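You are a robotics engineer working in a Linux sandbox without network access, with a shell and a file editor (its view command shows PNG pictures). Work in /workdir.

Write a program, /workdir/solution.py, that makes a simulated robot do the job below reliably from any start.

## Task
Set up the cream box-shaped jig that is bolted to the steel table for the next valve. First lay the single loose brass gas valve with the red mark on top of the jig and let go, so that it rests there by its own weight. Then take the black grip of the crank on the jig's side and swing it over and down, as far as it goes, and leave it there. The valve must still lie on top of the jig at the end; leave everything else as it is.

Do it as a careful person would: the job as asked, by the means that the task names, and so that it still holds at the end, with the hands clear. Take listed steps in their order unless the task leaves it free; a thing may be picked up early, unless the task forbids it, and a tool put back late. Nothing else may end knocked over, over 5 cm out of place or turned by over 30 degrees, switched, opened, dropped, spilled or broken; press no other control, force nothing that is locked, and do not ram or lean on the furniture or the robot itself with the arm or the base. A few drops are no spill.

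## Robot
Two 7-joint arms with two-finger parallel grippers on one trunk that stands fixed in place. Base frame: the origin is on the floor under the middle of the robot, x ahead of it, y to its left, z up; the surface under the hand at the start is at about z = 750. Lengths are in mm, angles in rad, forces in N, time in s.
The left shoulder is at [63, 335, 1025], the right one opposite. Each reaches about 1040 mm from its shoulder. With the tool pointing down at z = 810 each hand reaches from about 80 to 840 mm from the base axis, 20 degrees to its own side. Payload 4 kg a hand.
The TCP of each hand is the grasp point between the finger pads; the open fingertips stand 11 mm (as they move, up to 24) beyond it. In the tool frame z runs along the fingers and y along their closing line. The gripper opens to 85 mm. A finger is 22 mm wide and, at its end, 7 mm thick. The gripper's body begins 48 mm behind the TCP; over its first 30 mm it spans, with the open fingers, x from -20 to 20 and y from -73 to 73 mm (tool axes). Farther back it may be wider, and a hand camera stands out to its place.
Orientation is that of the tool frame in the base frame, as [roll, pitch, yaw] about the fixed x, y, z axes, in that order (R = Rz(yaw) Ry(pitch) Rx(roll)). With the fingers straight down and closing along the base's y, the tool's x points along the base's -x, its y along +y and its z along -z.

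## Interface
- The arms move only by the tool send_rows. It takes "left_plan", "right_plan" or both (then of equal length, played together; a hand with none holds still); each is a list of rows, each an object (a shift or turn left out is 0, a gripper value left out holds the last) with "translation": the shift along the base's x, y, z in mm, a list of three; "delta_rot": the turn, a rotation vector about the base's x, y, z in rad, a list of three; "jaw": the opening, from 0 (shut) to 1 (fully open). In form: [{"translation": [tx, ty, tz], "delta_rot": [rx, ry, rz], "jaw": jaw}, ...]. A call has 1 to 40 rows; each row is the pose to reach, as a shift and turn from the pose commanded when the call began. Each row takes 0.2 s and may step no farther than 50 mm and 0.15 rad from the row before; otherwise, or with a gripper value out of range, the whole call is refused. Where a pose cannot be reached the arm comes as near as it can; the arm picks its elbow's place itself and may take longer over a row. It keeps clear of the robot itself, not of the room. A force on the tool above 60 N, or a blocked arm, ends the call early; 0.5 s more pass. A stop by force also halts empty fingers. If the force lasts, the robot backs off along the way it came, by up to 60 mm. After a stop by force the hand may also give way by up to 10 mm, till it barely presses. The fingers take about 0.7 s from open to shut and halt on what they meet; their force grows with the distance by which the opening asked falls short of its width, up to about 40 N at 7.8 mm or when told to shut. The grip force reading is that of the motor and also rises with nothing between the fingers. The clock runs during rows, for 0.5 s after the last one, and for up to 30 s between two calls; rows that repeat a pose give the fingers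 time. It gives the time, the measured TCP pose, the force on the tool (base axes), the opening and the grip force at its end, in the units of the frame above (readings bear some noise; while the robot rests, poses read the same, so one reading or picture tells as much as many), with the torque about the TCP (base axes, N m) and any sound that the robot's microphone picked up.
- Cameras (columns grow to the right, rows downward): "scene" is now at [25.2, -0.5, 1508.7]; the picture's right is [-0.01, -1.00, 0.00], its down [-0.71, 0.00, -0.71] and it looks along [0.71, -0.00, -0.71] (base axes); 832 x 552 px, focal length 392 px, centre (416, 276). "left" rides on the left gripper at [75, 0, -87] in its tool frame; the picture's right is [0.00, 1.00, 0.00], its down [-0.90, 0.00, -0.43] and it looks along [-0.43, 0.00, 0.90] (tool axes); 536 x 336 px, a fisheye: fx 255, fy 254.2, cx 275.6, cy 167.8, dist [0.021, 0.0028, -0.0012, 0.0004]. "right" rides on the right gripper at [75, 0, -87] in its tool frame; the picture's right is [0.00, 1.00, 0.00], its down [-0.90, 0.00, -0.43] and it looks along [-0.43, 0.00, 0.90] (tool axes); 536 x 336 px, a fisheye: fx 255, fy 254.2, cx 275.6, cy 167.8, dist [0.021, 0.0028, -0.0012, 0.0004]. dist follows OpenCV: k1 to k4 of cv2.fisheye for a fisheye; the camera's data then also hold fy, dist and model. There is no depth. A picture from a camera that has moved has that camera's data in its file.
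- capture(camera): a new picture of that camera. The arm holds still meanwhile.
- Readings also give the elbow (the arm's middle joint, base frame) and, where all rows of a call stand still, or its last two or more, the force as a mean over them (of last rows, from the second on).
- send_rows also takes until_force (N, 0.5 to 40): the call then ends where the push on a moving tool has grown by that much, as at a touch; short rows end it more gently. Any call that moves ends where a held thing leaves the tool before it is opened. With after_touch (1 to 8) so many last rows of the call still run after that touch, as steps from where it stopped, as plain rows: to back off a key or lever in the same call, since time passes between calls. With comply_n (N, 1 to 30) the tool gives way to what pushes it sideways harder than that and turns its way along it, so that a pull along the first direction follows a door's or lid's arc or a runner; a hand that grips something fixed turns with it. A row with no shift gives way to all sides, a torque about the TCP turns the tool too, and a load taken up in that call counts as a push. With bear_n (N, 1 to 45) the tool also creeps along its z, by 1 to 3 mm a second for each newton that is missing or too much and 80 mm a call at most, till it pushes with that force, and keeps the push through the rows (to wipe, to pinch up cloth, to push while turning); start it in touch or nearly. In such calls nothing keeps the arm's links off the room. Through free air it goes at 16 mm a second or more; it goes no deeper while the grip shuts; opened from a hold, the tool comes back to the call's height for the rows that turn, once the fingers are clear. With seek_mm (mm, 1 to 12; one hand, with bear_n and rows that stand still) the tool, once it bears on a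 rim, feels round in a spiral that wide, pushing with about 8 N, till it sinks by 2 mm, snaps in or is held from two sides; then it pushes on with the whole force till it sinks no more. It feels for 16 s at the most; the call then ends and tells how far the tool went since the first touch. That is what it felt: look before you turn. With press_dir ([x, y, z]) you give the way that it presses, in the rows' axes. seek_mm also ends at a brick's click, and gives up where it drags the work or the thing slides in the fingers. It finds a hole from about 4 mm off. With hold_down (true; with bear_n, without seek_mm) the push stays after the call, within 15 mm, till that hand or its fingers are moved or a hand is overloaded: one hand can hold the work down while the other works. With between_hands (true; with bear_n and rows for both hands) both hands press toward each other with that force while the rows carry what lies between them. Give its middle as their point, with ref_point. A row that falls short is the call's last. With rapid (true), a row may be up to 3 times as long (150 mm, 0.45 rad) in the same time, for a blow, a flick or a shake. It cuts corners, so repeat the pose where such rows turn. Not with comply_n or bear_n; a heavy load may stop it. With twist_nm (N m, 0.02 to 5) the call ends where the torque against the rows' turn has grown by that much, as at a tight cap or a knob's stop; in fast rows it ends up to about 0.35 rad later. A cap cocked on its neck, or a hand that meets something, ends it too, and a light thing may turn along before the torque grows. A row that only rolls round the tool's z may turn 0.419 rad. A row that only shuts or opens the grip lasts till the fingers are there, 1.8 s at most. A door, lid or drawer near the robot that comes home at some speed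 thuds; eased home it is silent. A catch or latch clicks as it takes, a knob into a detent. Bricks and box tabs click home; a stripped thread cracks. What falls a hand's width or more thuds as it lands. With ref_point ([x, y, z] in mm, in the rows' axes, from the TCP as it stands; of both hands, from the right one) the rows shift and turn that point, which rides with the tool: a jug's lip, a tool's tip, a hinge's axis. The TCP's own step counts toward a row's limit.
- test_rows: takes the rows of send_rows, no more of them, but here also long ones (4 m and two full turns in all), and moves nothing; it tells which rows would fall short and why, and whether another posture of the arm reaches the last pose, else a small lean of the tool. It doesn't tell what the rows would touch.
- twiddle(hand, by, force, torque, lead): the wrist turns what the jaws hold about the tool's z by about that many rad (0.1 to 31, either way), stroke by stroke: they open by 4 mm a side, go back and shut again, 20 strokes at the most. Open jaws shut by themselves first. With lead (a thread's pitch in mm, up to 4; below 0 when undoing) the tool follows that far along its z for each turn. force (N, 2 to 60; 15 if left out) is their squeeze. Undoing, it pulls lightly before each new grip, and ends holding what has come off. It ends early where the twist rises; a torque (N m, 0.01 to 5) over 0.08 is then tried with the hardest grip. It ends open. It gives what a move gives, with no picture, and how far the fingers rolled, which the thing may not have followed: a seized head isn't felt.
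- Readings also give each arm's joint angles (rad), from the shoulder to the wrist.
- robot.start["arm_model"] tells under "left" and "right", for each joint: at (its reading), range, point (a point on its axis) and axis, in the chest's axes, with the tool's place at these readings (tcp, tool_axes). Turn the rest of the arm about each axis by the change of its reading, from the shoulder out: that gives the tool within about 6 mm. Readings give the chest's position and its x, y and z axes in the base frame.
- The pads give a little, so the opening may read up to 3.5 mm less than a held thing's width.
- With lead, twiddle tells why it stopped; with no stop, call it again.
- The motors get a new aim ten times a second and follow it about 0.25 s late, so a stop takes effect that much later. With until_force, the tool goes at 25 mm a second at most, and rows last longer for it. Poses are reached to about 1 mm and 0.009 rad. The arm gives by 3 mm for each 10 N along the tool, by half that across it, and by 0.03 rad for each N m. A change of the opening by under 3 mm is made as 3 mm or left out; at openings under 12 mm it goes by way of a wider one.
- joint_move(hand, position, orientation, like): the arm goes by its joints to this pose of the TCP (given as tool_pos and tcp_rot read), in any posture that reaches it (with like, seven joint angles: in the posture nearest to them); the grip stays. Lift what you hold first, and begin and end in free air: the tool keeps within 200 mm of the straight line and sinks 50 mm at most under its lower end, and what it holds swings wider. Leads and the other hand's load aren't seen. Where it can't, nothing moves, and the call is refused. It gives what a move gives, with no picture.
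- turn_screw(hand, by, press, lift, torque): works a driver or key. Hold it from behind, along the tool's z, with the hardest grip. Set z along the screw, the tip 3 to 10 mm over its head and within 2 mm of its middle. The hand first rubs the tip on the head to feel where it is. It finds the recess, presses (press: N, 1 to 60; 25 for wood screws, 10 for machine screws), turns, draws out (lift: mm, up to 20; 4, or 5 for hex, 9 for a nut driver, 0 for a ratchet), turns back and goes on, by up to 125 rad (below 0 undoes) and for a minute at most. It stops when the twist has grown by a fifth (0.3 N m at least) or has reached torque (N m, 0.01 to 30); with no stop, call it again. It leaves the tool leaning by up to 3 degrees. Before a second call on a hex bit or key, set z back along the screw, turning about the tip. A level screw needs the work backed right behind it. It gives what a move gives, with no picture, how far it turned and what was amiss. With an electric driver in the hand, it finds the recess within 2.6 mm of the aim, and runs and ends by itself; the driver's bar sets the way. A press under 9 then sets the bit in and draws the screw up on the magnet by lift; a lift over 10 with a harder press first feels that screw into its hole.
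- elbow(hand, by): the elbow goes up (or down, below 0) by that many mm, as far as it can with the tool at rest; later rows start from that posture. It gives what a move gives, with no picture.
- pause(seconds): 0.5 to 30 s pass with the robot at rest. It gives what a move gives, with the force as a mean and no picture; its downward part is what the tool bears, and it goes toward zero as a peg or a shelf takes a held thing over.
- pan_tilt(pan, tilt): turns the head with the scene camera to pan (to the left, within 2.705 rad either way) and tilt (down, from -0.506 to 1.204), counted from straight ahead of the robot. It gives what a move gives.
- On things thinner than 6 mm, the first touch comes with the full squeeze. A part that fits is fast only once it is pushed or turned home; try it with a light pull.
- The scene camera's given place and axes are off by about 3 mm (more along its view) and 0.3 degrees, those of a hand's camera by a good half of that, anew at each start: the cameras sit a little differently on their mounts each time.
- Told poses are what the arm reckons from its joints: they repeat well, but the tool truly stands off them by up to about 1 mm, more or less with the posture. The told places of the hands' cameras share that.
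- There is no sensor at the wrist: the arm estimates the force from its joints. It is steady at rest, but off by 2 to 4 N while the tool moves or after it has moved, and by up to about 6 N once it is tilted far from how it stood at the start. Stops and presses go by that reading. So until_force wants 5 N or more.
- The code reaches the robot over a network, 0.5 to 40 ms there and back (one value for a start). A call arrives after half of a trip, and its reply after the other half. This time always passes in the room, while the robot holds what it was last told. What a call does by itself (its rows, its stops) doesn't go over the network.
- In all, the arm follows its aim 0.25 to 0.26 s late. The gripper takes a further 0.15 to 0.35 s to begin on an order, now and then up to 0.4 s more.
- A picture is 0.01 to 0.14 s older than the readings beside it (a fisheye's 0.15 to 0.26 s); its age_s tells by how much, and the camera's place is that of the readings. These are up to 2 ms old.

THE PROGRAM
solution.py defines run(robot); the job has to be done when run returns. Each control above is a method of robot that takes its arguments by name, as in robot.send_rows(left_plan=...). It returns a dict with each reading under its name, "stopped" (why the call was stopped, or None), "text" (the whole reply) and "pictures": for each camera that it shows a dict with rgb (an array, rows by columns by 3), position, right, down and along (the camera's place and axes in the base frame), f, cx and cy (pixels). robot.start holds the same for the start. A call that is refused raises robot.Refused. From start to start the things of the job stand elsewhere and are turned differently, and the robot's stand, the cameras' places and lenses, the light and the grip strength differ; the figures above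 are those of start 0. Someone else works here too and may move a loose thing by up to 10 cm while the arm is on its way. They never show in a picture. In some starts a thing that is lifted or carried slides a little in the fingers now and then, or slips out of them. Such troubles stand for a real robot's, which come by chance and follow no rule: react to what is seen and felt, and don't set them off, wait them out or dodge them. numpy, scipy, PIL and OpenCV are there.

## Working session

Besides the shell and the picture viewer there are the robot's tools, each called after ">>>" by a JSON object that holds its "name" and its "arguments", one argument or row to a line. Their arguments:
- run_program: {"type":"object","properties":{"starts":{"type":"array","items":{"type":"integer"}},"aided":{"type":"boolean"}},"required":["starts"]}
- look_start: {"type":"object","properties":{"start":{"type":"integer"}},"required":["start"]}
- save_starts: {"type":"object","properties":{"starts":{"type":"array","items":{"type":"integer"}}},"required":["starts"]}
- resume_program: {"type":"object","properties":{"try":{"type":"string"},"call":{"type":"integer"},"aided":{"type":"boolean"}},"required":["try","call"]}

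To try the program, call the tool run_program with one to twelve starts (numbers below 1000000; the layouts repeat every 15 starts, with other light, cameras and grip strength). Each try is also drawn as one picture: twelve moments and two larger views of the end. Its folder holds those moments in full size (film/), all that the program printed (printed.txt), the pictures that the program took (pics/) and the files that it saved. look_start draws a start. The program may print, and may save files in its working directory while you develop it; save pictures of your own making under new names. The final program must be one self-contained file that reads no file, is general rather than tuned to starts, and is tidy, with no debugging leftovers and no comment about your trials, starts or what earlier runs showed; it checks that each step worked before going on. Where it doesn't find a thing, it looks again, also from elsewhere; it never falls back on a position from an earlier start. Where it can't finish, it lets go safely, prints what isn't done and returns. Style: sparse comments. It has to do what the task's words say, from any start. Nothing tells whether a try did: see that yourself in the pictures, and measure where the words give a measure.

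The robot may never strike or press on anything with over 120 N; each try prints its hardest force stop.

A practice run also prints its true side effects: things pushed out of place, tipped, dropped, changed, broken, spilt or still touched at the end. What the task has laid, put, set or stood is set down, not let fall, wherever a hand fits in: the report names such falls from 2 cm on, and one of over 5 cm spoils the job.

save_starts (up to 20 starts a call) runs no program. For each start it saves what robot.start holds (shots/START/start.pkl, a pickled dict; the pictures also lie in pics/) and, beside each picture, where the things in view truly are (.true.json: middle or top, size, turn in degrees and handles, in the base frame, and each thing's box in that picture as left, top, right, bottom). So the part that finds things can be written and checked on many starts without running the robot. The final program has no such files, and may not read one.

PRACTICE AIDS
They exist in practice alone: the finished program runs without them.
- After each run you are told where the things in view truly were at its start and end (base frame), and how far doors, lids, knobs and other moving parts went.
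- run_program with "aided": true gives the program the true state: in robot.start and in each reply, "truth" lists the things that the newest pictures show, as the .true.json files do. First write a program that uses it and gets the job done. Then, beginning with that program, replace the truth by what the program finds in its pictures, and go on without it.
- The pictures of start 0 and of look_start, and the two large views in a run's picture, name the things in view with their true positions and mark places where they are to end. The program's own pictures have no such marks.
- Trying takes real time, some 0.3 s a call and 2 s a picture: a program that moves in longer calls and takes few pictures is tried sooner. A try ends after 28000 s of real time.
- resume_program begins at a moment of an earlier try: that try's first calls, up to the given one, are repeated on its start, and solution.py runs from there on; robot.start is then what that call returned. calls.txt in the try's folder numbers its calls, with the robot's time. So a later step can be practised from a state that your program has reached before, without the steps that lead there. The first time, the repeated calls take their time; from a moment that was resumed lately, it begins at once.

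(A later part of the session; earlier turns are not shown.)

>>> {"name": "run_program", "arguments": {
  "starts": [0],
  "aided": true
}}

```text
start 0: the program ran to its end; ended at 26 s after 29 calls; force stops 0; side effects: none; picture: runs/002_start0/film.png
truly, at the start (base frame, mm): red-dot gas valve middle [645.0, -281.0, 763.0], turned 35.0 degrees; bolted assembly jig middle [706.0, 170.0, 858.0], turned 0.0 degrees; assembly jig crank middle [765.0, 52.0, 912.0], turned to -0.0 degrees (shut 0.0, open 100.0); air screwdriver middle [544.0, -86.0, 766.0], turned 15.0 degrees; table fan blades middle [460.0, 570.0, 1089.0], turned to -0.0 degrees (shut 0.0, open 360.0)
truly, at the end (base frame, mm): red-dot gas valve middle [645.0, -281.0, 763.0], turned 35.0 degrees; bolted assembly jig middle [706.0, 170.0, 858.0], turned 0.0 degrees; assembly jig crank middle [765.0, 52.0, 912.0], turned to -0.0 degrees (shut 0.0, open 100.0); saddle screw middle [742.0, -228.0, 753.0], turned 63.0 degrees; saddle screw middle [771.0, -228.0, 753.0], turned 175.0 degrees; saddle screw middle [735.0, -161.0, 753.0], turned 144.0 degrees; saddle screw middle [692.0, -154.0, 753.0], turned -45.0 degrees; saddle screw middle [773.0, -155.0, 753.0], turned 22.0 degrees; saddle screw middle [821.0, -166.0, 753.0], turned 58.0 degrees; saddle screw middle [835.0, -227.0, 753.0], turned 1.0 degrees; saddle screw middle [875.0, -225.0, 753.0], turned -156.0 degrees; saddle screw middle [879.0, -173.0, 753.0], turned 0.0 degrees; air screwdriver middle [544.0, -86.0, 766.0], turned 15.0 degrees; saddle screw middle [920.0, -170.0, 753.0], turned 131.0 degrees; saddle screw middle [938.0, -215.0, 753.0], turned -174.0 degrees; saddle screw middle [966.0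, -151.0, 753.0], turned -139.0 degrees
truly, parts that move: assembly jig crank turns from 0 (shut) to 100 (open) degrees: -0 at the start, -0 to -0 on the way, -0 at the end; table fan blades turns from 0 (shut) to 360 (open) degrees: -0 at the start, -0 to -0 on the way, -0 at the end
base axes)', 'truth': [{'name': 'red-dot gas valve', 'centre': [645.0, -281.0, 763.0], 'size': [78.0, 24.0, 26.0], 'yaw': 35.0, 'tilt': 0, 'foot_top_z': [750.0, 776.0]}, {'name': 'bolted assembly jig', 'centre': [706.0, 170.0, 858.0], 'size': [392.0, 328.0, 217.0], 'yaw': 0.0, 'tilt': 0, 'foot_top_z': [750.0, 967.0]}, {'name': 'assembly jig crank', 'centre': [765.0, 52.0, 912.0], 'handles': [[734.0, 0.0, 990.0]], 'moves': 'turns', 'axis': [-0.34, 0.94, 0.0], 'pivot': [797.0, 76.0, 850.0], 'now': -0.0, 'shut_open': [0.0, 100.0]}, {'name': 'saddle screw', 'centre': [692.0, -154.0, 753.0], 'size': [18.0, 6.0, 6.0], 'yaw': -45.0, 'tilt': 0, 'foot_top_z': [750.0, 756.0]}, {'name': 'saddle screw', 'centre': [735.0, -161.0, 753.0], 'size': [18.0, 6.0, 6.0], 'yaw': 144.0, 'tilt': 0, 'foot_top_z': [750.0, 756.0]}, {'name': 'saddle screw', 'centre': [773.0, -155.0, 753.0], 'size': [18.0, 6.0, 6.0], 'yaw': 22.0, 'tilt': 0, 'foot_top_z': [750.0, 756.0]}, {'name': 'air screwdriver', 'centre': [544.0, -86.0, 766.0], 'size': [210.0, 31.0, 31.0], 'yaw': 15.0, 'tilt': 0, 'foot_top_z': [750.0, 781.0]}, {'name': 'saddle screw', 'centre': [821.0, -166.0, 753.0], 'size': [18.0, 6.0, 6.0], 'yaw': 58.0, 'tilt': 0, 'foot_top_z': [750.0, 756.0]}, {'name': 'saddle screw', 'centre': [742.0, -228.0, 753.0], 'size': [18.0, 6.0, 6.0], 'yaw': 63.0, 'tilt': 0, 'foot_top_z': [750.0, 756.0]}, {'name': 'saddle screw', 'centre': [771.0, -228.0, 753.0], 'size': [18.0, 6.0, 6.0], 'yaw': 175.0, 'tilt': 0, 'foot_top_z': [750.0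, 756.0]}, {'name': 'saddle screw', 'centre': [879.0, -173.0, 753.0], 'size': [18.0, 6.0, 6.0], 'yaw': 0.0, 'tilt': 0, 'foot_top_z': [750.0, 756.0]}, {'name': 'saddle screw', 'centre': [835.0, -227.0, 753.0], 'size': [18.0, 6.0, 6.0], 'yaw': 1.0, 'tilt': 0, 'foot_top_z': [750.0, 756.0]}, {'name': 'saddle screw', 'centre': [875.0, -225.0, 753.0], 'size': [18.0, 6.0, 6.0], 'yaw': -156.0, 'tilt': 0, 'foot_top_z': [750.0, 756.0]}, {'name': 'saddle screw', 'centre': [966.0, -151.0, 753.0], 'size': [18.0, 6.0, 6.0], 'yaw': -139.0, 'tilt': 0, 'foot_top_z': [750.0, 756.0]}, {'name': 'saddle screw', 'centre': [938.0, -215.0, 753.0], 'size': [18.0, 6.0, 6.0], 'yaw': -174.0, 'tilt': 0, 'foot_top_z': [750.0, 756.0]}, {'name': 'saddle screw', 'centre': [986.0, -214.0, 753.0], 'size': [18.0, 6.0, 6.0], 'yaw': 19.0, 'tilt': 0, 'foot_top_z': [750.0, 756.0]}], 'pictures': {}}
MOVE right [ 708. -222. 1040.] -> [706.1, -222.7, 1028.6] None [-0.267, 0.752, 0.005, 1.384, 1.89, -1.22, 2.007] []
```

```bash
cd /workdir; ls runs/002_start0 runs/002_start0/*/; cut -c1-700 runs/002_start0/printed.txt | head -120; cat runs/002_start0/calls.txt | cut -c1-150
```

```text
runs/002_start0:
calls.txt
film
film.png
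pics
printed.txt
solution.py

runs/002_start0/film/:
00_0s.png
01_5s.png
02_5s.png
03_10s.png
04_15s.png
05_15s.png
06_21s.png
07_21s.png
08_21s.png
09_26s.png
10_26s.png
11_26s.png

runs/002_start0/pics/:
000_left.json
000_left.png
000_right.json
000_right.png
000_scene.json
000_scene.png
004_scene.json
004_scene.png
006_right.json
006_right.png
008_right.json
008_right.png
011_right.json
011_right.png
015_right.json
015_right.png
017_right.json
017_right.png
021_right.json
021_right.png
022_scene.json
022_scene.png
024_right.json
024_right.png
033_right.json
033_right.png
{'red-dot gas valve': {'name': 'red-dot gas valve', 'centre': [645.0, -281.0, 763.0], 'size': [78.0, 24.0, 26.0], 'yaw': 35.0, 'tilt': 0, 'foot_top_z': [750.0, 776.0]}, 'bolted assembly jig': {'name': 'bolted assembly jig', 'centre': [706.0, 170.0, 858.0], 'size': [392.0, 328.0, 217.0], 'yaw': 0.0, 'tilt': 0, 'foot_top_z': [750.0, 967.0]}, 'assembly jig crank': {'name': 'assembly jig crank', 'centre': [765.0, 52.0, 912.0], 'handles': [[734.0, 0.0, 990.0]], 'moves': 'turns', 'axis': [-0.34, 0.94, 0.0], 'pivot': [797.0, 76.0, 850.0], 'now': -0.0, 'shut_open': [0.0, 100.0]}, 'air screwdriver': {'name': 'air screwdriver', 'centre': [544.0, -86.0, 766.0], 'size': [210.0, 31.0, 31.0], 'yaw': 15.0,
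MOVE left [ 200  200 1220] -> [199.8, 200.1, 1219.8] None [0.583, -0.26, -0.094, 1.513, -0.028, 1.887, 2.459] []
time_s: 1.9
left_tool_pos: [199.8, 200.1, 1219.8]
left_tcp_rot: [-3.138, 0.0, -3.14]
left_force: [0.2, 0.2, 0.5]
left_torque: [0.01, -0.09, 0.01]
left_gripper_width: 0.0
left_finger_force: 32.1
left_joint angles: [0.583, -0.26, -0.094, 1.513, -0.028, 1.887, 2.459]
left_elbow: [-27.9, 395.1, 1430.9]
right_tool_pos: [421.4, -182.1, 1119.8]
right_tcp_rot: [3.141, 0.0, 3.142]
right_force: [0.0, 0.7, -0.8]
right_torque: [-0.07, -0.02, -0.11]
right_gripper_width: 85.3
right_finger_force: 0.1
right_joint angles: [-0.209, 0.264, -0.801, 1.398, 0.188, 1.557, 2.566]
right_elbow: [162.0, -359.0, 1432.0]
left joints allow a turn about the tool's z of: [0.698, -6.283]
chest position: [-0.1, -0.2, 1024.9]
chest axes: [[1.0, 0.0, 0.0], [0.0, 1.0, 0.0], [0.0, 0.0, 1.0]]
head pan, tilt: [-0.005, 0.787]
dict_keys(['stopped', 'text', 'time_s', 'left_tool_pos', 'left_tcp_rot', 'left_force', 'left_torque', 'left_gripper_width', 'left_finger_force', 'left_joint angles', 'left_elbow', 'right_tool_pos', 'right_tcp_rot', 'right_force', 'right_torque', 'right_gripper_width', 'right_finger_force', 'right_joint angles', 'right_elbow', "left joints allow a turn about the tool's z of", 'chest position', 'chest axes', 'head pan, tilt', 'truth', 'pictures'])
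MOVE right [ 220 -260 1220] -> [219.8, -260.3, 1219.3] None [-0.188, -0.323, -0.312, 1.532, -0.106, 1.909, 2.997] []
time_s: 4.6
left_tool_pos: [200.1, 200.1, 1219.7]
left_tcp_rot: [-3.138, 0.0, -3.14]
left_force: [0.1, -0.6, 0.3]
left_torque: [0.12, -0.05, 0.01]
left_gripper_width: 0.0
left_finger_force: 32.1
left_joint angles: [0.583, -0.26, -0.094, 1.511, -0.028, 1.887, 2.459]
left_elbow: [-27.9, 394.0, 1431.0]
right_tool_pos: [219.7, -259.9, 1219.6]
right_tcp_rot: [3.141, 0.0, -3.141]
right_force: [0.3, -0.1, 1.1]
right_torque: [0.11, 0.05, -0.12]
right_gripper_width: 85.3
right_finger_force: 0.2
right_joint angles: [-0.187, -0.318, -0.318, 1.527, -0.105, 1.915, 2.991]
right_elbow: [-71.9, -311.1, 1424.0]
chest position: [-0.1, -0.2, 1024.9]
chest axes: [[1.0, 0.0, 0.0], [0.0, 1.0, 0.0], [0.0, 0.0, 1.0]]
head pan, tilt: [0.002, 0.798] dict_keys(['stopped', 'text', 'time_s', 'left_tool_pos', 'left_tcp_rot', 'left_force', 'left_torque', 'left_gripper_width', 'left_finger_force', 'left_joint angles', 'left_elbow', 'right_tool_pos', 'right_tcp_rot', 'right_force', 'right_torque', 'right_gripper_width', 'right_finger_force', 'right_joint angles', 'right_elbow', 'chest position', 'chest axes', 'head pan, tilt', 'truth', 'pictures'])
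taken dict_keys(['stopped', 'text', 'taken', 'truth', 'pictures'])
MOVE right [ 645. -281. 1013.] -> [644.7, -281.0, 1013.1] None [-0.045, 0.731, -0.3, 0.918, 0.197, 1.518, 2.948] []
MOVE right [ 645. -281.  913.] -> [644.9, -280.8, 913.3] None [-0.049, 0.785, -0.271, 1.141, 0.199, 1.239, 2.93] []
MOVE right [ 645. -281.  853.] -> [645.6, -280.9, 853.0] None [-0.051, 0.848, -0.265, 1.222, 0.222, 1.098, 2.911] []
MOVE right [ 645. -281. 1163.] -> [643.5, -281.2, 1152.3] None [0.077, 0.808, -0.026, 0.281, 0.019, 2.042, 3.056] []
MOVE right [ 606.  110. 1150.] -> [604.0, 110.1, 1137.6] None [0.728, 0.967, -0.031, 0.04, 0.148, 1.845, 2.805] []
MOVE right [ 621.  -41. 1110.] -> [619.9, -41.3, 1098.3] None [0.489, 0.559, -0.016, 0.974, 0.056, 1.306, 2.978] []
{'stopped': None, 'text': 'every row is in reach', 'every row is in reach': '', 'truth': [{'name': 'red-dot gas valve', 'centre': [645.0, -281.0, 763.0], 'size': [78.0, 24.0, 26.0], 'yaw': 35.0, 'tilt': 0, 'foot_top_z': [750.0, 776.0]}, {'name': 'bolted assembly jig', 'centre': [706.0, 170.0, 858.0], 'size': [392.0, 328.0, 217.0], 'yaw': 0.0, 'tilt': 0, 'foot_top_z': [750.0, 967.0]}, {'name': 'assembly jig crank', 'centre': [765.0, 52.0, 912.0], 'handles': [[734.0, 0.0, 990.0]], 'moves': 'turns', 'axis': [-0.34, 0.94, 0.0], 'pivot': [797.0, 76.0, 850.0], 'now': -0.0, 'shut_open': [0.0, 100.0]}, {'name': 'air screwdriver', 'centre': [544.0, -86.0, 766.0], 'size': [210.0, 31.0, 31.0], 'yaw': 1
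MOVE right [ 618.  -42. 1075.] -> [615.7, -42.3, 1063.3] None [-0.145, 0.475, -0.977, 1.901, 1.775, 0.567, 3.014] []
MOVE right [ 691.  -26. 1024.] -> [689.5, -26.1, 1012.4] None [-0.049, 0.689, -0.871, 1.745, 1.936, 0.579, 2.988] []
0.2 {'stopped': None, 'text': 'every row is in reach', 'every row is in reach': '', 'truth': [{'name': 'red-dot gas valve', 'centre': [645.0, -281.0, 763.0], 'size': [78.0, 24.0, 26.0], 'yaw': 35.0, 'tilt': 0, 'foot_top_z': [750.0, 776.0]}, {'name': 'bolted assembly jig', 'centre': [706.0, 170.0, 858.0], 'size': [392.0, 328.0, 217.0], 'yaw': 0.0, 'tilt': 0, 'foot_top_z': [750.0, 967.0]}, {'name': 'assembly jig crank', 'centre': [765.0, 52.0, 912.0], 'handles': [[734.0, 0.0, 990.0]], 'moves': 'turns', 'axis': [-0.34, 0.94, 0.0], 'pivot': [797.0, 76.0, 850.0], 'now': -0.0, 'shut_open': [0.0, 100.0]}, {'name': 'saddle screw', 'centre': [692.0, -154.0, 753.0], 'size': [18.0, 6.0, 6.0], 'yaw': -4
0.3 {'stopped': None, 'text': 'every row is in reach', 'every row is in reach': '', 'truth': [{'name': 'red-dot gas valve', 'centre': [645.0, -281.0, 763.0], 'size': [78.0, 24.0, 26.0], 'yaw': 35.0, 'tilt': 0, 'foot_top_z': [750.0, 776.0]}, {'name': 'bolted assembly jig', 'centre': [706.0, 170.0, 858.0], 'size': [392.0, 328.0, 217.0], 'yaw': 0.0, 'tilt': 0, 'foot_top_z': [750.0, 967.0]}, {'name': 'assembly jig crank', 'centre': [765.0, 52.0, 912.0], 'handles': [[734.0, 0.0, 990.0]], 'moves': 'turns', 'axis': [-0.34, 0.94, 0.0], 'pivot': [797.0, 76.0, 850.0], 'now': -0.0, 'shut_open': [0.0, 100.0]}, {'name': 'saddle screw', 'centre': [692.0, -154.0, 753.0], 'size': [18.0, 6.0, 6.0], 'yaw': -4
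0.4 {'stopped': None, 'text': 'every row is in reach', 'every row is in reach': '', 'truth': [{'name': 'red-dot gas valve', 'centre': [645.0, -281.0, 763.0], 'size': [78.0, 24.0, 26.0], 'yaw': 35.0, 'tilt': 0, 'foot_top_z': [750.0, 776.0]}, {'name': 'bolted assembly jig', 'centre': [706.0, 170.0, 858.0], 'size': [392.0, 328.0, 217.0], 'yaw': 0.0, 'tilt': 0, 'foot_top_z': [750.0, 967.0]}, {'name': 'assembly jig crank', 'centre': [765.0, 52.0, 912.0], 'handles': [[734.0, 0.0, 990.0]], 'moves': 'turns', 'axis': [-0.34, 0.94, 0.0], 'pivot': [797.0, 76.0, 850.0], 'now': -0.0, 'shut_open': [0.0, 100.0]}, {'name': 'saddle screw', 'centre': [692.0, -154.0, 753.0], 'size': [18.0, 6.0, 6.0], 'yaw': -4
0.5 {'stopped': None, 'text': 'every row is in reach', 'every row is in reach': '', 'truth': [{'name': 'red-dot gas valve', 'centre': [645.0, -281.0, 763.0], 'size': [78.0, 24.0, 26.0], 'yaw': 35.0, 'tilt': 0, 'foot_top_z': [750.0, 776.0]}, {'name': 'bolted assembly jig', 'centre': [706.0, 170.0, 858.0], 'size': [392.0, 328.0, 217.0], 'yaw': 0.0, 'tilt': 0, 'foot_top_z': [750.0, 967.0]}, {'name': 'assembly jig crank', 'centre': [765.0, 52.0, 912.0], 'handles': [[734.0, 0.0, 990.0]], 'moves': 'turns', 'axis': [-0.34, 0.94, 0.0], 'pivot': [797.0, 76.0, 850.0], 'now': -0.0, 'shut_open': [0.0, 100.0]}, {'name': 'saddle screw', 'centre': [692.0, -154.0, 753.0], 'size': [18.0, 6.0, 6.0], 'yaw': -4
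0.6 {'stopped': None, 'text': 'every row is in reach', 'every row is in reach': '', 'truth': [{'name': 'red-dot gas valve', 'centre': [645.0, -281.0, 763.0], 'size': [78.0, 24.0, 26.0], 'yaw': 35.0, 'tilt': 0, 'foot_top_z': [750.0, 776.0]}, {'name': 'bolted assembly jig', 'centre': [706.0, 170.0, 858.0], 'size': [392.0, 328.0, 217.0], 'yaw': 0.0, 'tilt': 0, 'foot_top_z': [750.0, 967.0]}, {'name': 'assembly jig crank', 'centre': [765.0, 52.0, 912.0], 'handles': [[734.0, 0.0, 990.0]], 'moves': 'turns', 'axis': [-0.34, 0.94, 0.0], 'pivot': [797.0, 76.0, 850.0], 'now': -0.0, 'shut_open': [0.0, 100.0]}, {'name': 'saddle screw', 'centre': [692.0, -154.0, 753.0], 'size': [18.0, 6.0, 6.0], 'yaw': -4
0.7 {'stopped': None, 'text': 'right hand would fall short: row 8 (row 8: joint 4 at its end (1 is at the shoulder); short by 18.0 mm and 0.0 rad; no clear posture reaches the last pose from here; it does with the tool turned by [0.175, -0.489, 0.0] rad about the base axes)', 'right hand would fall short': 'row 8 (row 8: joint 4 at its end (1 is at the shoulder); short by 18.0 mm and 0.0 rad; no clear posture reaches the last pose from here; it does with the tool turned by [0.175, -0.489, 0.0] rad about the base axes)', 'truth': [{'name': 'red-dot gas valve', 'centre': [645.0, -281.0, 763.0], 'size': [78.0, 24.0, 26.0], 'yaw': 35.0, 'tilt': 0, 'foot_top_z': [750.0, 776.0]}, {'name': 'bolted 
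MOVE right [ 708. -222. 1040.] -> [706.1, -222.7, 1028.6] None [-0.267, 0.752, 0.005, 1.384, 1.89, -1.22, 2.007] []
1 1.9 s send_rows
2 3.6 s send_rows
3 4.6 s pan_tilt
4 4.7 s capture
5 7.6 s send_rows
6 7.7 s capture
7 8.8 s send_rows
8 8.8 s capture
9 9.8 s send_rows
10 9.8 s capture
11 12.6 s send_rows
12 15.4 s send_rows
13 15.5 s capture
14 17.5 s send_rows
15 17.6 s capture
16 17.6 s test_rows
17 20.9 s send_rows
18 21.0 s capture
19 21.0 s capture
20 22.2 s send_rows
21 22.2 s capture
22 22.2 s test_rows
23 22.3 s test_rows
24 22.3 s test_rows
25 22.4 s test_rows
26 22.4 s test_rows
27 22.4 s test_rows
28 26.4 s send_rows
29 26.4 s capture
```

View /workdir/runs/002_start0/film.png

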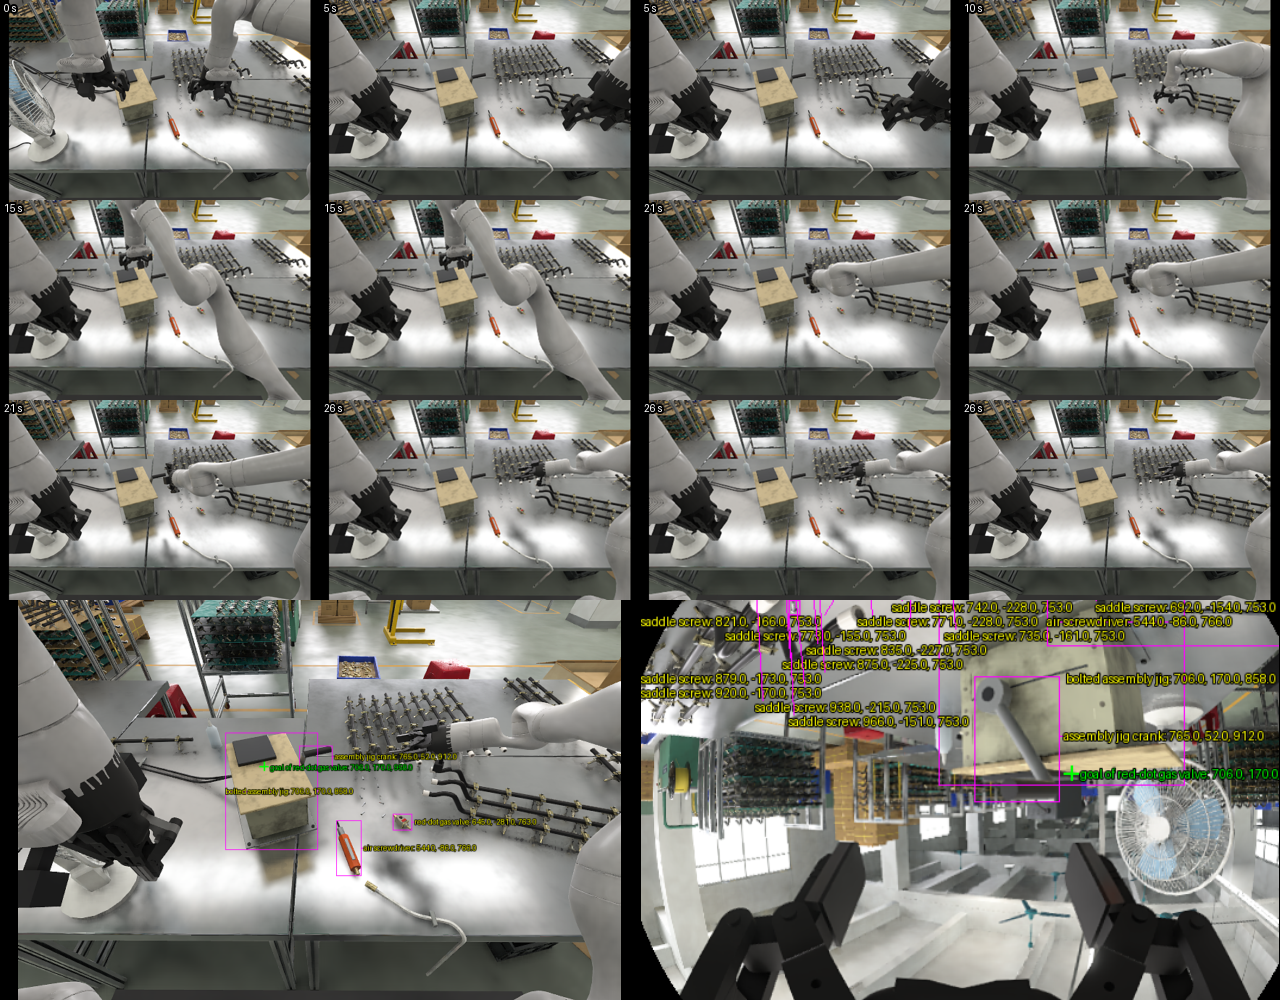

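```bash
cd /workdir/runs/002_start0/pics; python3 -c "
import cv2,numpy as np
n=['006','008','011','015','017','021','024','033']
ims=[cv2.resize(cv2.imread(f'{k}_right.png'),None,fx=1.5,fy=1.5,interpolation=cv2.INTER_CUBIC) for k in n]
cv2.imwrite('/tmp/a.png',np.vstack([np.hstack(ims[0:2]),np.hstack(ims[2:4])]))
cv2.imwrite('/tmp/b.png',np.vstack([np.hstack(ims[4:6]),np.hstack(ims[6:8])]))
"
```

```text
(no output)
```

View /tmp/a.png

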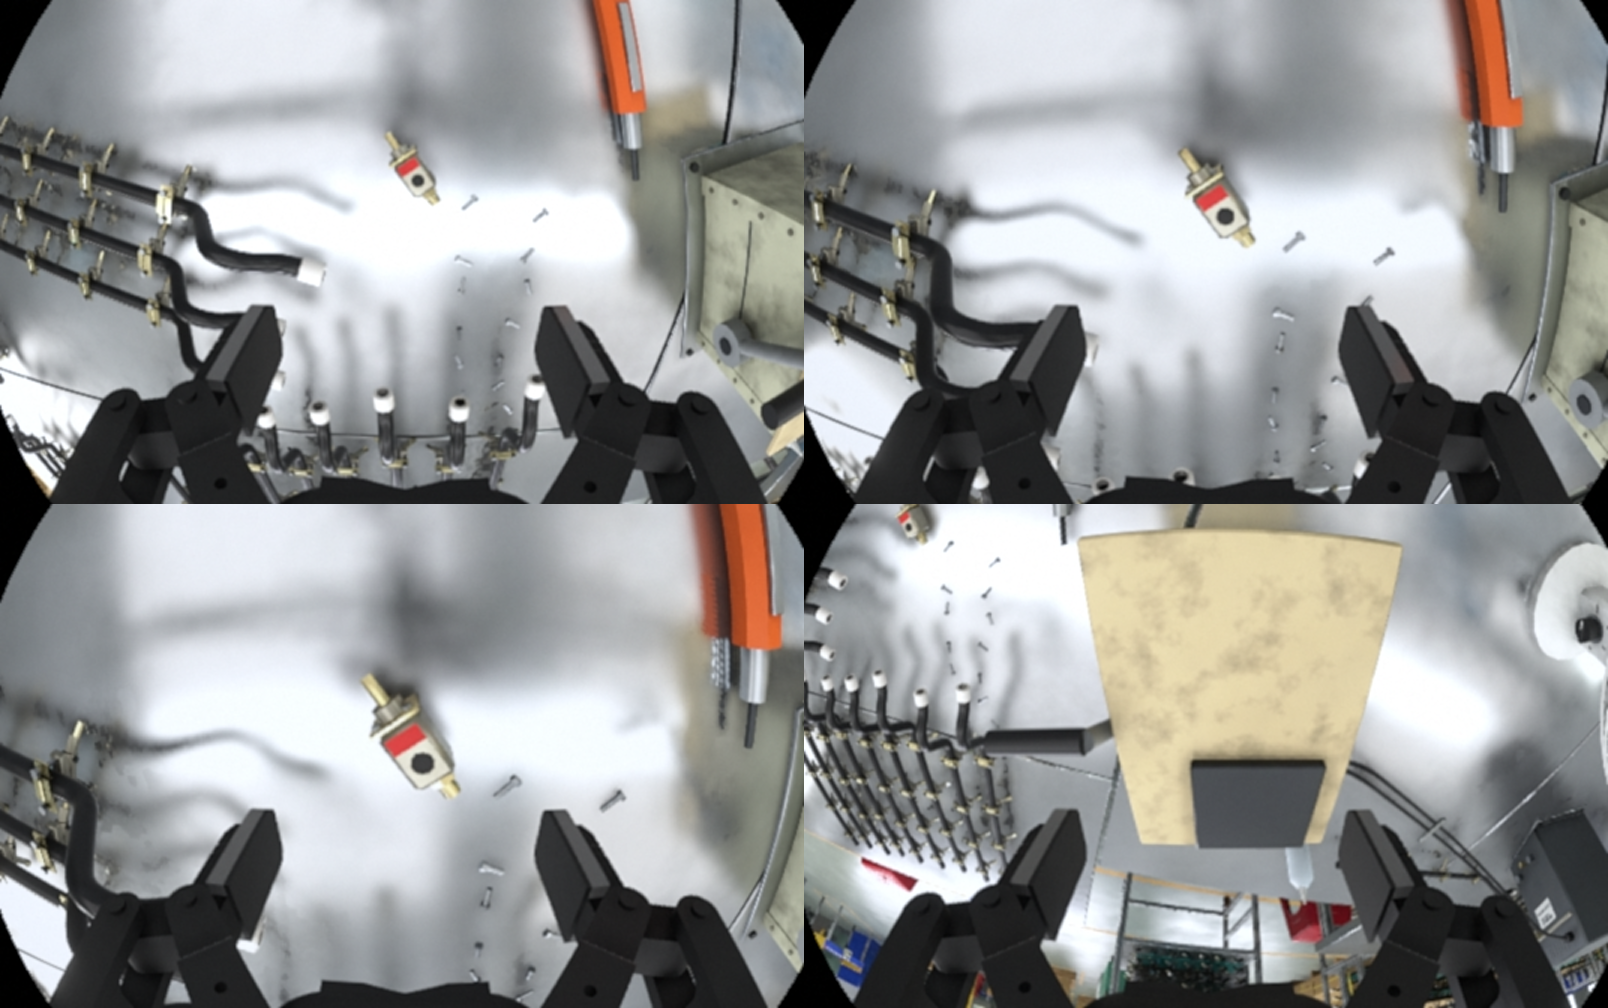

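View /tmp/b.png

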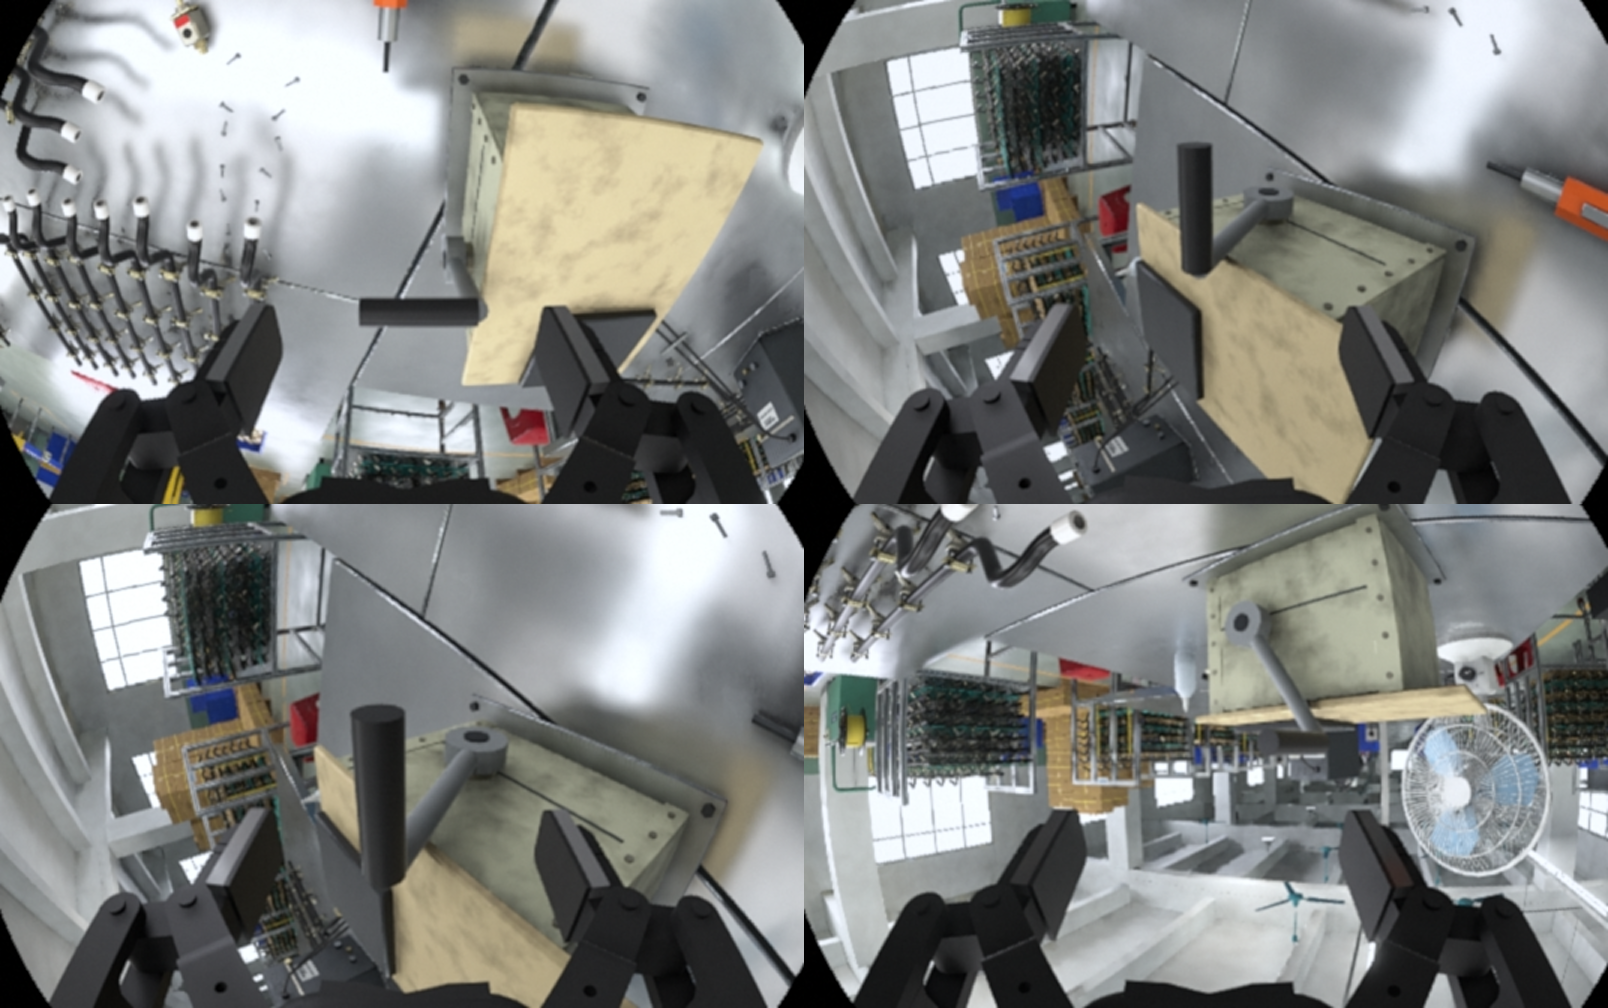

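```bash
cd /workdir; cat > dev.py <<'E'
import json,cv2,numpy as np,pickle
def load(path):
    c=json.load(open(path+'.json'))
    for k in('position','right','down','along','dist'):
        if k in c: c[k]=np.array(c[k],float)
    c['rgb']=cv2.imread(path+'.png')[...,::-1].copy()
    return c
def project(c,P):
    d=np.asarray(P,float)-c['position']
    x,y,z=d@c['right'],d@c['down'],d@c['along']
    if c.get('model')=='fisheye':
        r=np.hypot(x,y)+1e-9; t=np.arctan2(r,z); k=c['dist']
        s=t*(1+k[0]*t**2+k[1]*t**4+k[2]*t**6+k[3]*t**8)/r
    else: s=1/np.maximum(z,1e-6)
    return np.stack([c['cx']+c['f']*x*s,c['cy']+c.get('fy',c['f'])*y*s],-1)
def ortho(c,O,a,b,na,nb,res):
    i,j=np.meshgrid(np.arange(-na,na+1e-9,res),np.arange(-nb,nb+1e-9,res))
    uv=project(c,np.asarray(O,float)+i[...,None]*a+j[...,None]*b).astype(np.float32)
    return cv2.remap(c['rgb'],uv[...,0],uv[...,1],cv2.INTER_CUBIC)
def grid(im,na,nb,res,step):
    im=im.copy();o=im.copy()
    for k in range(-int(na//step),int(na//step)+1):
        x=int(round((k*step+na)/res));cv2.line(o,(x,0),(x,im.shape[0]),(0,0,255) if k else (0,255,0),1)
    for k in range(-int(nb//step),int(nb//step)+1):
        y=int(round((k*step+nb)/res));cv2.line(o,(0,y),(im.shape[1],y),(0,0,255) if k else (0,255,0),1)
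    return cv2.addWeighted(im,.65,o,.35,0)
def save(p,im): cv2.imwrite(p,np.ascontiguousarray(im[...,::-1]))
E
python3 -c "
from dev import *
d='runs/002_start0/pics/'
t=np.radians(35);a=np.array([np.cos(t),np.sin(t),0]);b=np.array([np.sin(t),-np.cos(t),0])
top=[grid(ortho(load(d+k+'_right'),[645,-281,z],a,b,50,30,.125),50,30,.125,10) for k,z in(('011',776),('011',763))]
t=np.radians(20);u=np.array([np.cos(t),np.sin(t),0]);v=np.array([-np.sin(t),np.cos(t),0])
bot=[grid(ortho(load(d+k),[706,170,958],u,-v,200,150,.5),200,150,.5,20) for k in('015_right','004_scene')]
save('/tmp/a.png',np.vstack([np.hstack(top),np.hstack(bot)]))
"
```

```text
(no output)
```

View /tmp/a.png

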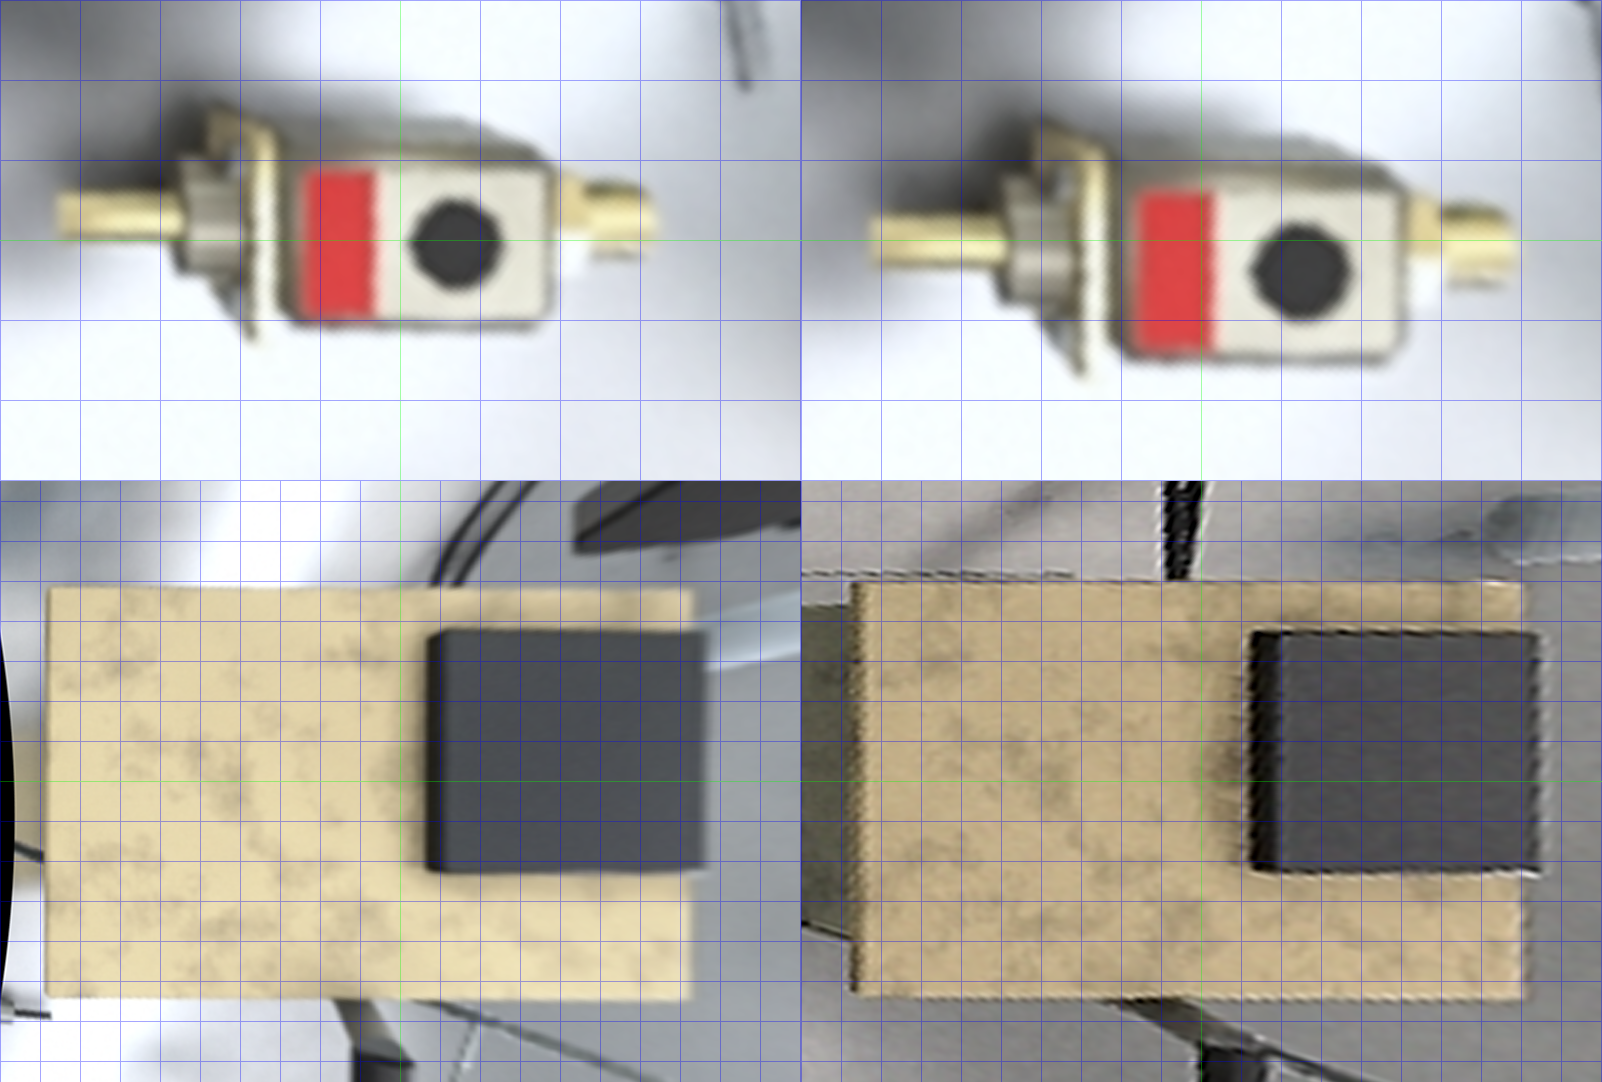

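```bash
cd /workdir; python3 -c "
from dev import *
from scipy.spatial.transform import Rotation as Rot
out=[]
for path,p,R in [('runs/002_start0/pics/004_scene',[219.7,-259.9,1219.6],np.diag([-1.,1,-1])),('shots/9/pics/000_scene',[409.2,-210.7,1152.4],np.diag([-1.,1,-1])),('shots/12/pics/000_scene',[363.4,-97.8,1180.0],np.diag([-1.,1,-1]))]:
    c=load(path);p=np.array(p,float)
    im=cv2.resize(c['rgb'],None,fx=2,fy=2,interpolation=cv2.INTER_CUBIC)
    im=(255*(im/255.)**.6).astype(np.uint8)
    def box(x0,x1,y,z0,z1,col):
        V=np.array([[x,yy,z] for x in(x0,x1) for yy in(-y,y) for z in(z0,z1)])
        uv=(project(c,p+V@R.T)*2+.5).astype(int)
        for i in range(8):
            for b in(1,2,4):
                if not i&b: cv2.line(im,tuple(map(int,uv[i])),tuple(map(int,uv[i|b])),col,1,cv2.LINE_AA)
    box(-20,20,73,-78,-48,(0,255,0)); box(58,92,16,-115,-80,(255,0,0)); box(40,72,46,-172,-145,(0,0,255))
    for z in(-110,-150,-200,-250,-310):
        a=np.linspace(0,6.3,40);V=np.c_[38*np.cos(a),38*np.sin(a),0*a+z]
        cv2.polylines(im,[(project(c,p+V@R.T)*2+.5).astype(np.int32)],False,(255,255,0),1,cv2.LINE_AA)
    m=(project(c,p+[0,0,150])*2).astype(int)
    im=cv2.copyMakeBorder(im,400,400,400,400,cv2.BORDER_CONSTANT)
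    out.append(im[m[1]+400-330:m[1]+400+300,m[0]+400-260:m[0]+400+260])
save('/tmp/a.png',np.hstack(out))
"
```

```text
(no output)
```

View /tmp/a.png

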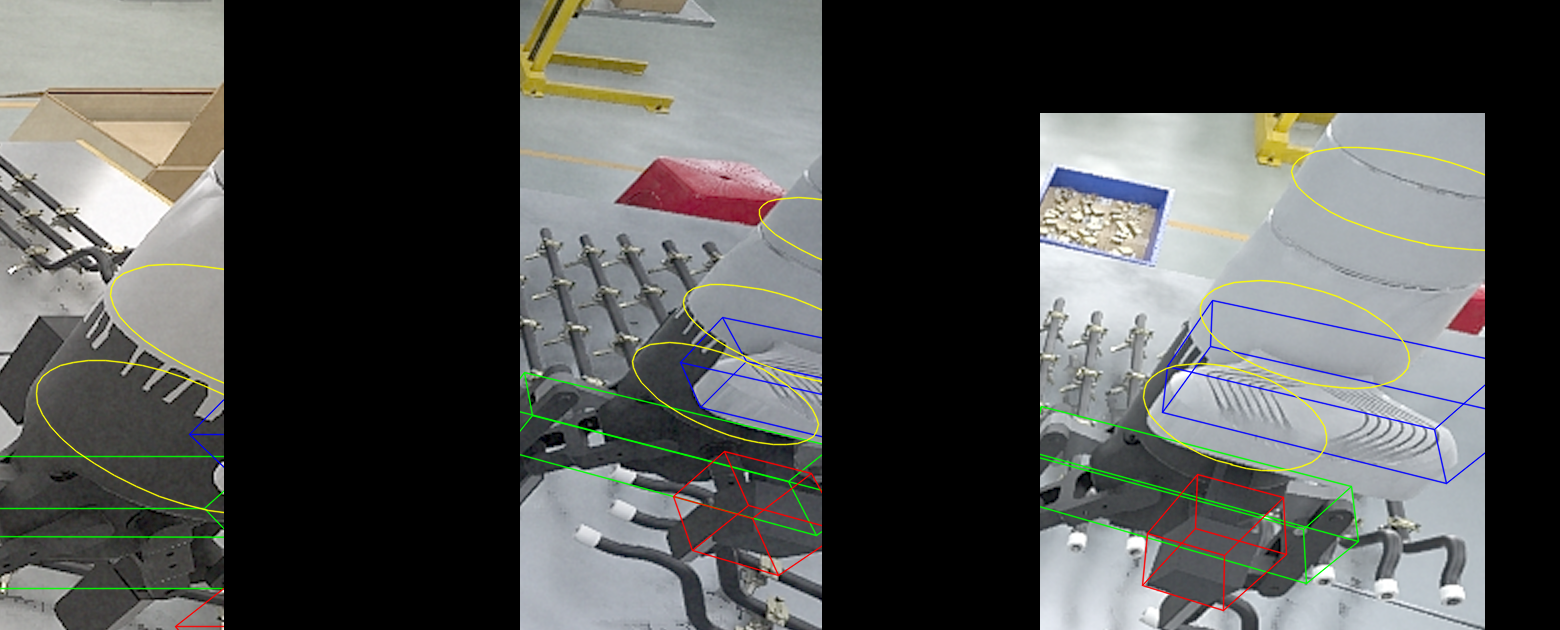

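```bash
cd /workdir; cat > solution.py <<'E'
import numpy as np
from scipy.spatial.transform import Rotation as Rot
UP=np.array([0,0,1.]); DOWN_R=np.diag([-1.,1,-1])
def unit(v):
    v=np.asarray(v,float); return v/np.linalg.norm(v)
def frame(z,x):
    z=unit(z); x=unit(np.asarray(x,float)-z*np.dot(x,z)); return np.column_stack([x,np.cross(z,x),z])
def split(R,near):
    ax=np.cross(-UP,R[:,2]); s=np.linalg.norm(ax)
    lean=ax/max(s,1e-9)*np.arctan2(s,-R[2,2])
    M=Rot.from_rotvec(-lean).as_matrix()@R@DOWN_R
    yaw=np.arctan2(M[1,0],M[0,0])
    return lean,near+(yaw-near+np.pi)%(2*np.pi)-np.pi
def join(lean,yaw):
    return (Rot.from_rotvec(lean)*Rot.from_rotvec(UP*yaw)).as_matrix()@DOWN_R
class A:
    def __init__(s,robot):
        s.r=robot; s.last=robot.start; s.yaw={'left':0,'right':0}
    def pose(s,h):
        return np.array(s.last[h+'_tool_pos']),Rot.from_euler('xyz',s.last[h+'_tcp_rot']).as_matrix()
    def play(s,h,poses,jaw=None,**kw):
        for k in range(0,len(poses),20):
            p0,R0=s.pose(h)
            rows=[dict(translation=(p-p0).tolist(),delta_rot=Rot.from_matrix(R@R0.T).as_rotvec().tolist()) for p,R in poses[k:k+20]]
            if jaw is not None:
                for r in rows: r['jaw']=jaw
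            s.last=s.r.send_rows(**{h+'_plan':rows},**kw)
            s.yaw[h]=split(s.pose(h)[1],s.yaw[h]+sum(split(b[1],split(a[1],0)[1])[1]-split(a[1],0)[1] for a,b in zip([(p0,R0)]+poses[k:k+19],poses[k:k+20])))[1]
            L=s.last
            print(L['time_s'],h,np.round(poses[k:k+20][-1][0],1),'->',L[h+'_tool_pos'],L['stopped'],'F',L[h+'_force'],'T',L[h+'_torque'],'w',L[h+'_gripper_width'],'q',L[h+'_joint angles'],[ (t['now']) for t in L['truth'] if 'crank' in t['name']],[k for k in L if 'ound' in k])
            if L['stopped']: print(L['text']); break
        return s.last
    def move(s,h,p,R,jaw=None,step=35,ang=.12,near=None,**kw):
        p0,R0=s.pose(h); l0,y0=split(R0,s.yaw[h]); l1,y1=split(R,y0 if near is None else near)
        n=int(max(1,np.ceil(np.linalg.norm(p-p0)/step),np.ceil((np.linalg.norm(l1-l0)+abs(y1-y0))/ang)))
        return s.play(h,[(p0+(p-p0)*t,join(l0+(l1-l0)*t,y0+(y1-y0)*t)) for t in np.arange(1,n+1)/n],jaw,**kw)
    def look(s,c):
        s.last=s.r.pause(seconds=.5)
        return s.r.capture(camera=c)

def run(robot):
    a=A(robot)
    T={t['name']:t for t in robot.start['truth']}
    a.move('left',np.array([200,200,1220]),DOWN_R)
    a.move('right',np.array([260,-300,1220]),DOWN_R)
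    robot.pan_tilt(pan=0.0,tilt=0.85)
    a.look('scene')
    c=T['assembly jig crank']; P=np.array(c['pivot']); H=np.array(c['handles'][0]); v=unit(c['axis']); Z=UP; u=np.cross(v,Z)
    J=np.array(T['bolted assembly jig']['centre']); J[2]=958
    def tool(pitch,x): return frame(u*np.cos(pitch)-Z*np.sin(pitch),x)
    a.move('right',np.array([450,-200,1130]),tool(1.0,u),near=-2.8)
    a.move('right',J-100*u-100*v+150*Z,tool(.9,u)); a.look('right')
    a.move('right',J-100*u-20*v+110*Z,tool(.9,u)); a.look('right')
    a.move('right',H-40*u+90*Z,tool(.9,u)); a.look('right')
    a.move('right',H-110*u+40*Z,tool(.5,u)); a.look('right')
    R=tool(.45,-v); z=R[:,2]
    a.move('right',H-150*z-10*v,R); a.look('right')
    a.move('right',H-70*z-10*v,R,jaw=.6); a.look('right')
    off=-10*v-4*z
    a.move('right',H+off,R,step=15); a.look('right')
    a.play('right',[(H+off,R)],jaw=0.); a.look('right')
    for d in range(10,111,10):
        rows=[(P+Rot.from_rotvec(v*np.radians(e)).apply(H-P)+off,R) for e in np.linspace(d-10,d,5)[1:]]
        r=a.play('right',rows,**({'until_force':15} if d>90 else {}))
        r=a.look('right'); print(d,a.last['right_force'],[ (t['now'],t['handles']) for t in r['truth'] if 'crank' in t['name']])
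    p,_=a.pose('right')
    a.play('right',[(p,R)],jaw=.6); a.look('right')
    a.move('right',p-80*z,R); a.look('right')
    a.move('right',p-200*z,R); a.look('right'); a.look('scene')
    robot.pause(seconds=5)
E
```

```text
(no output)
```

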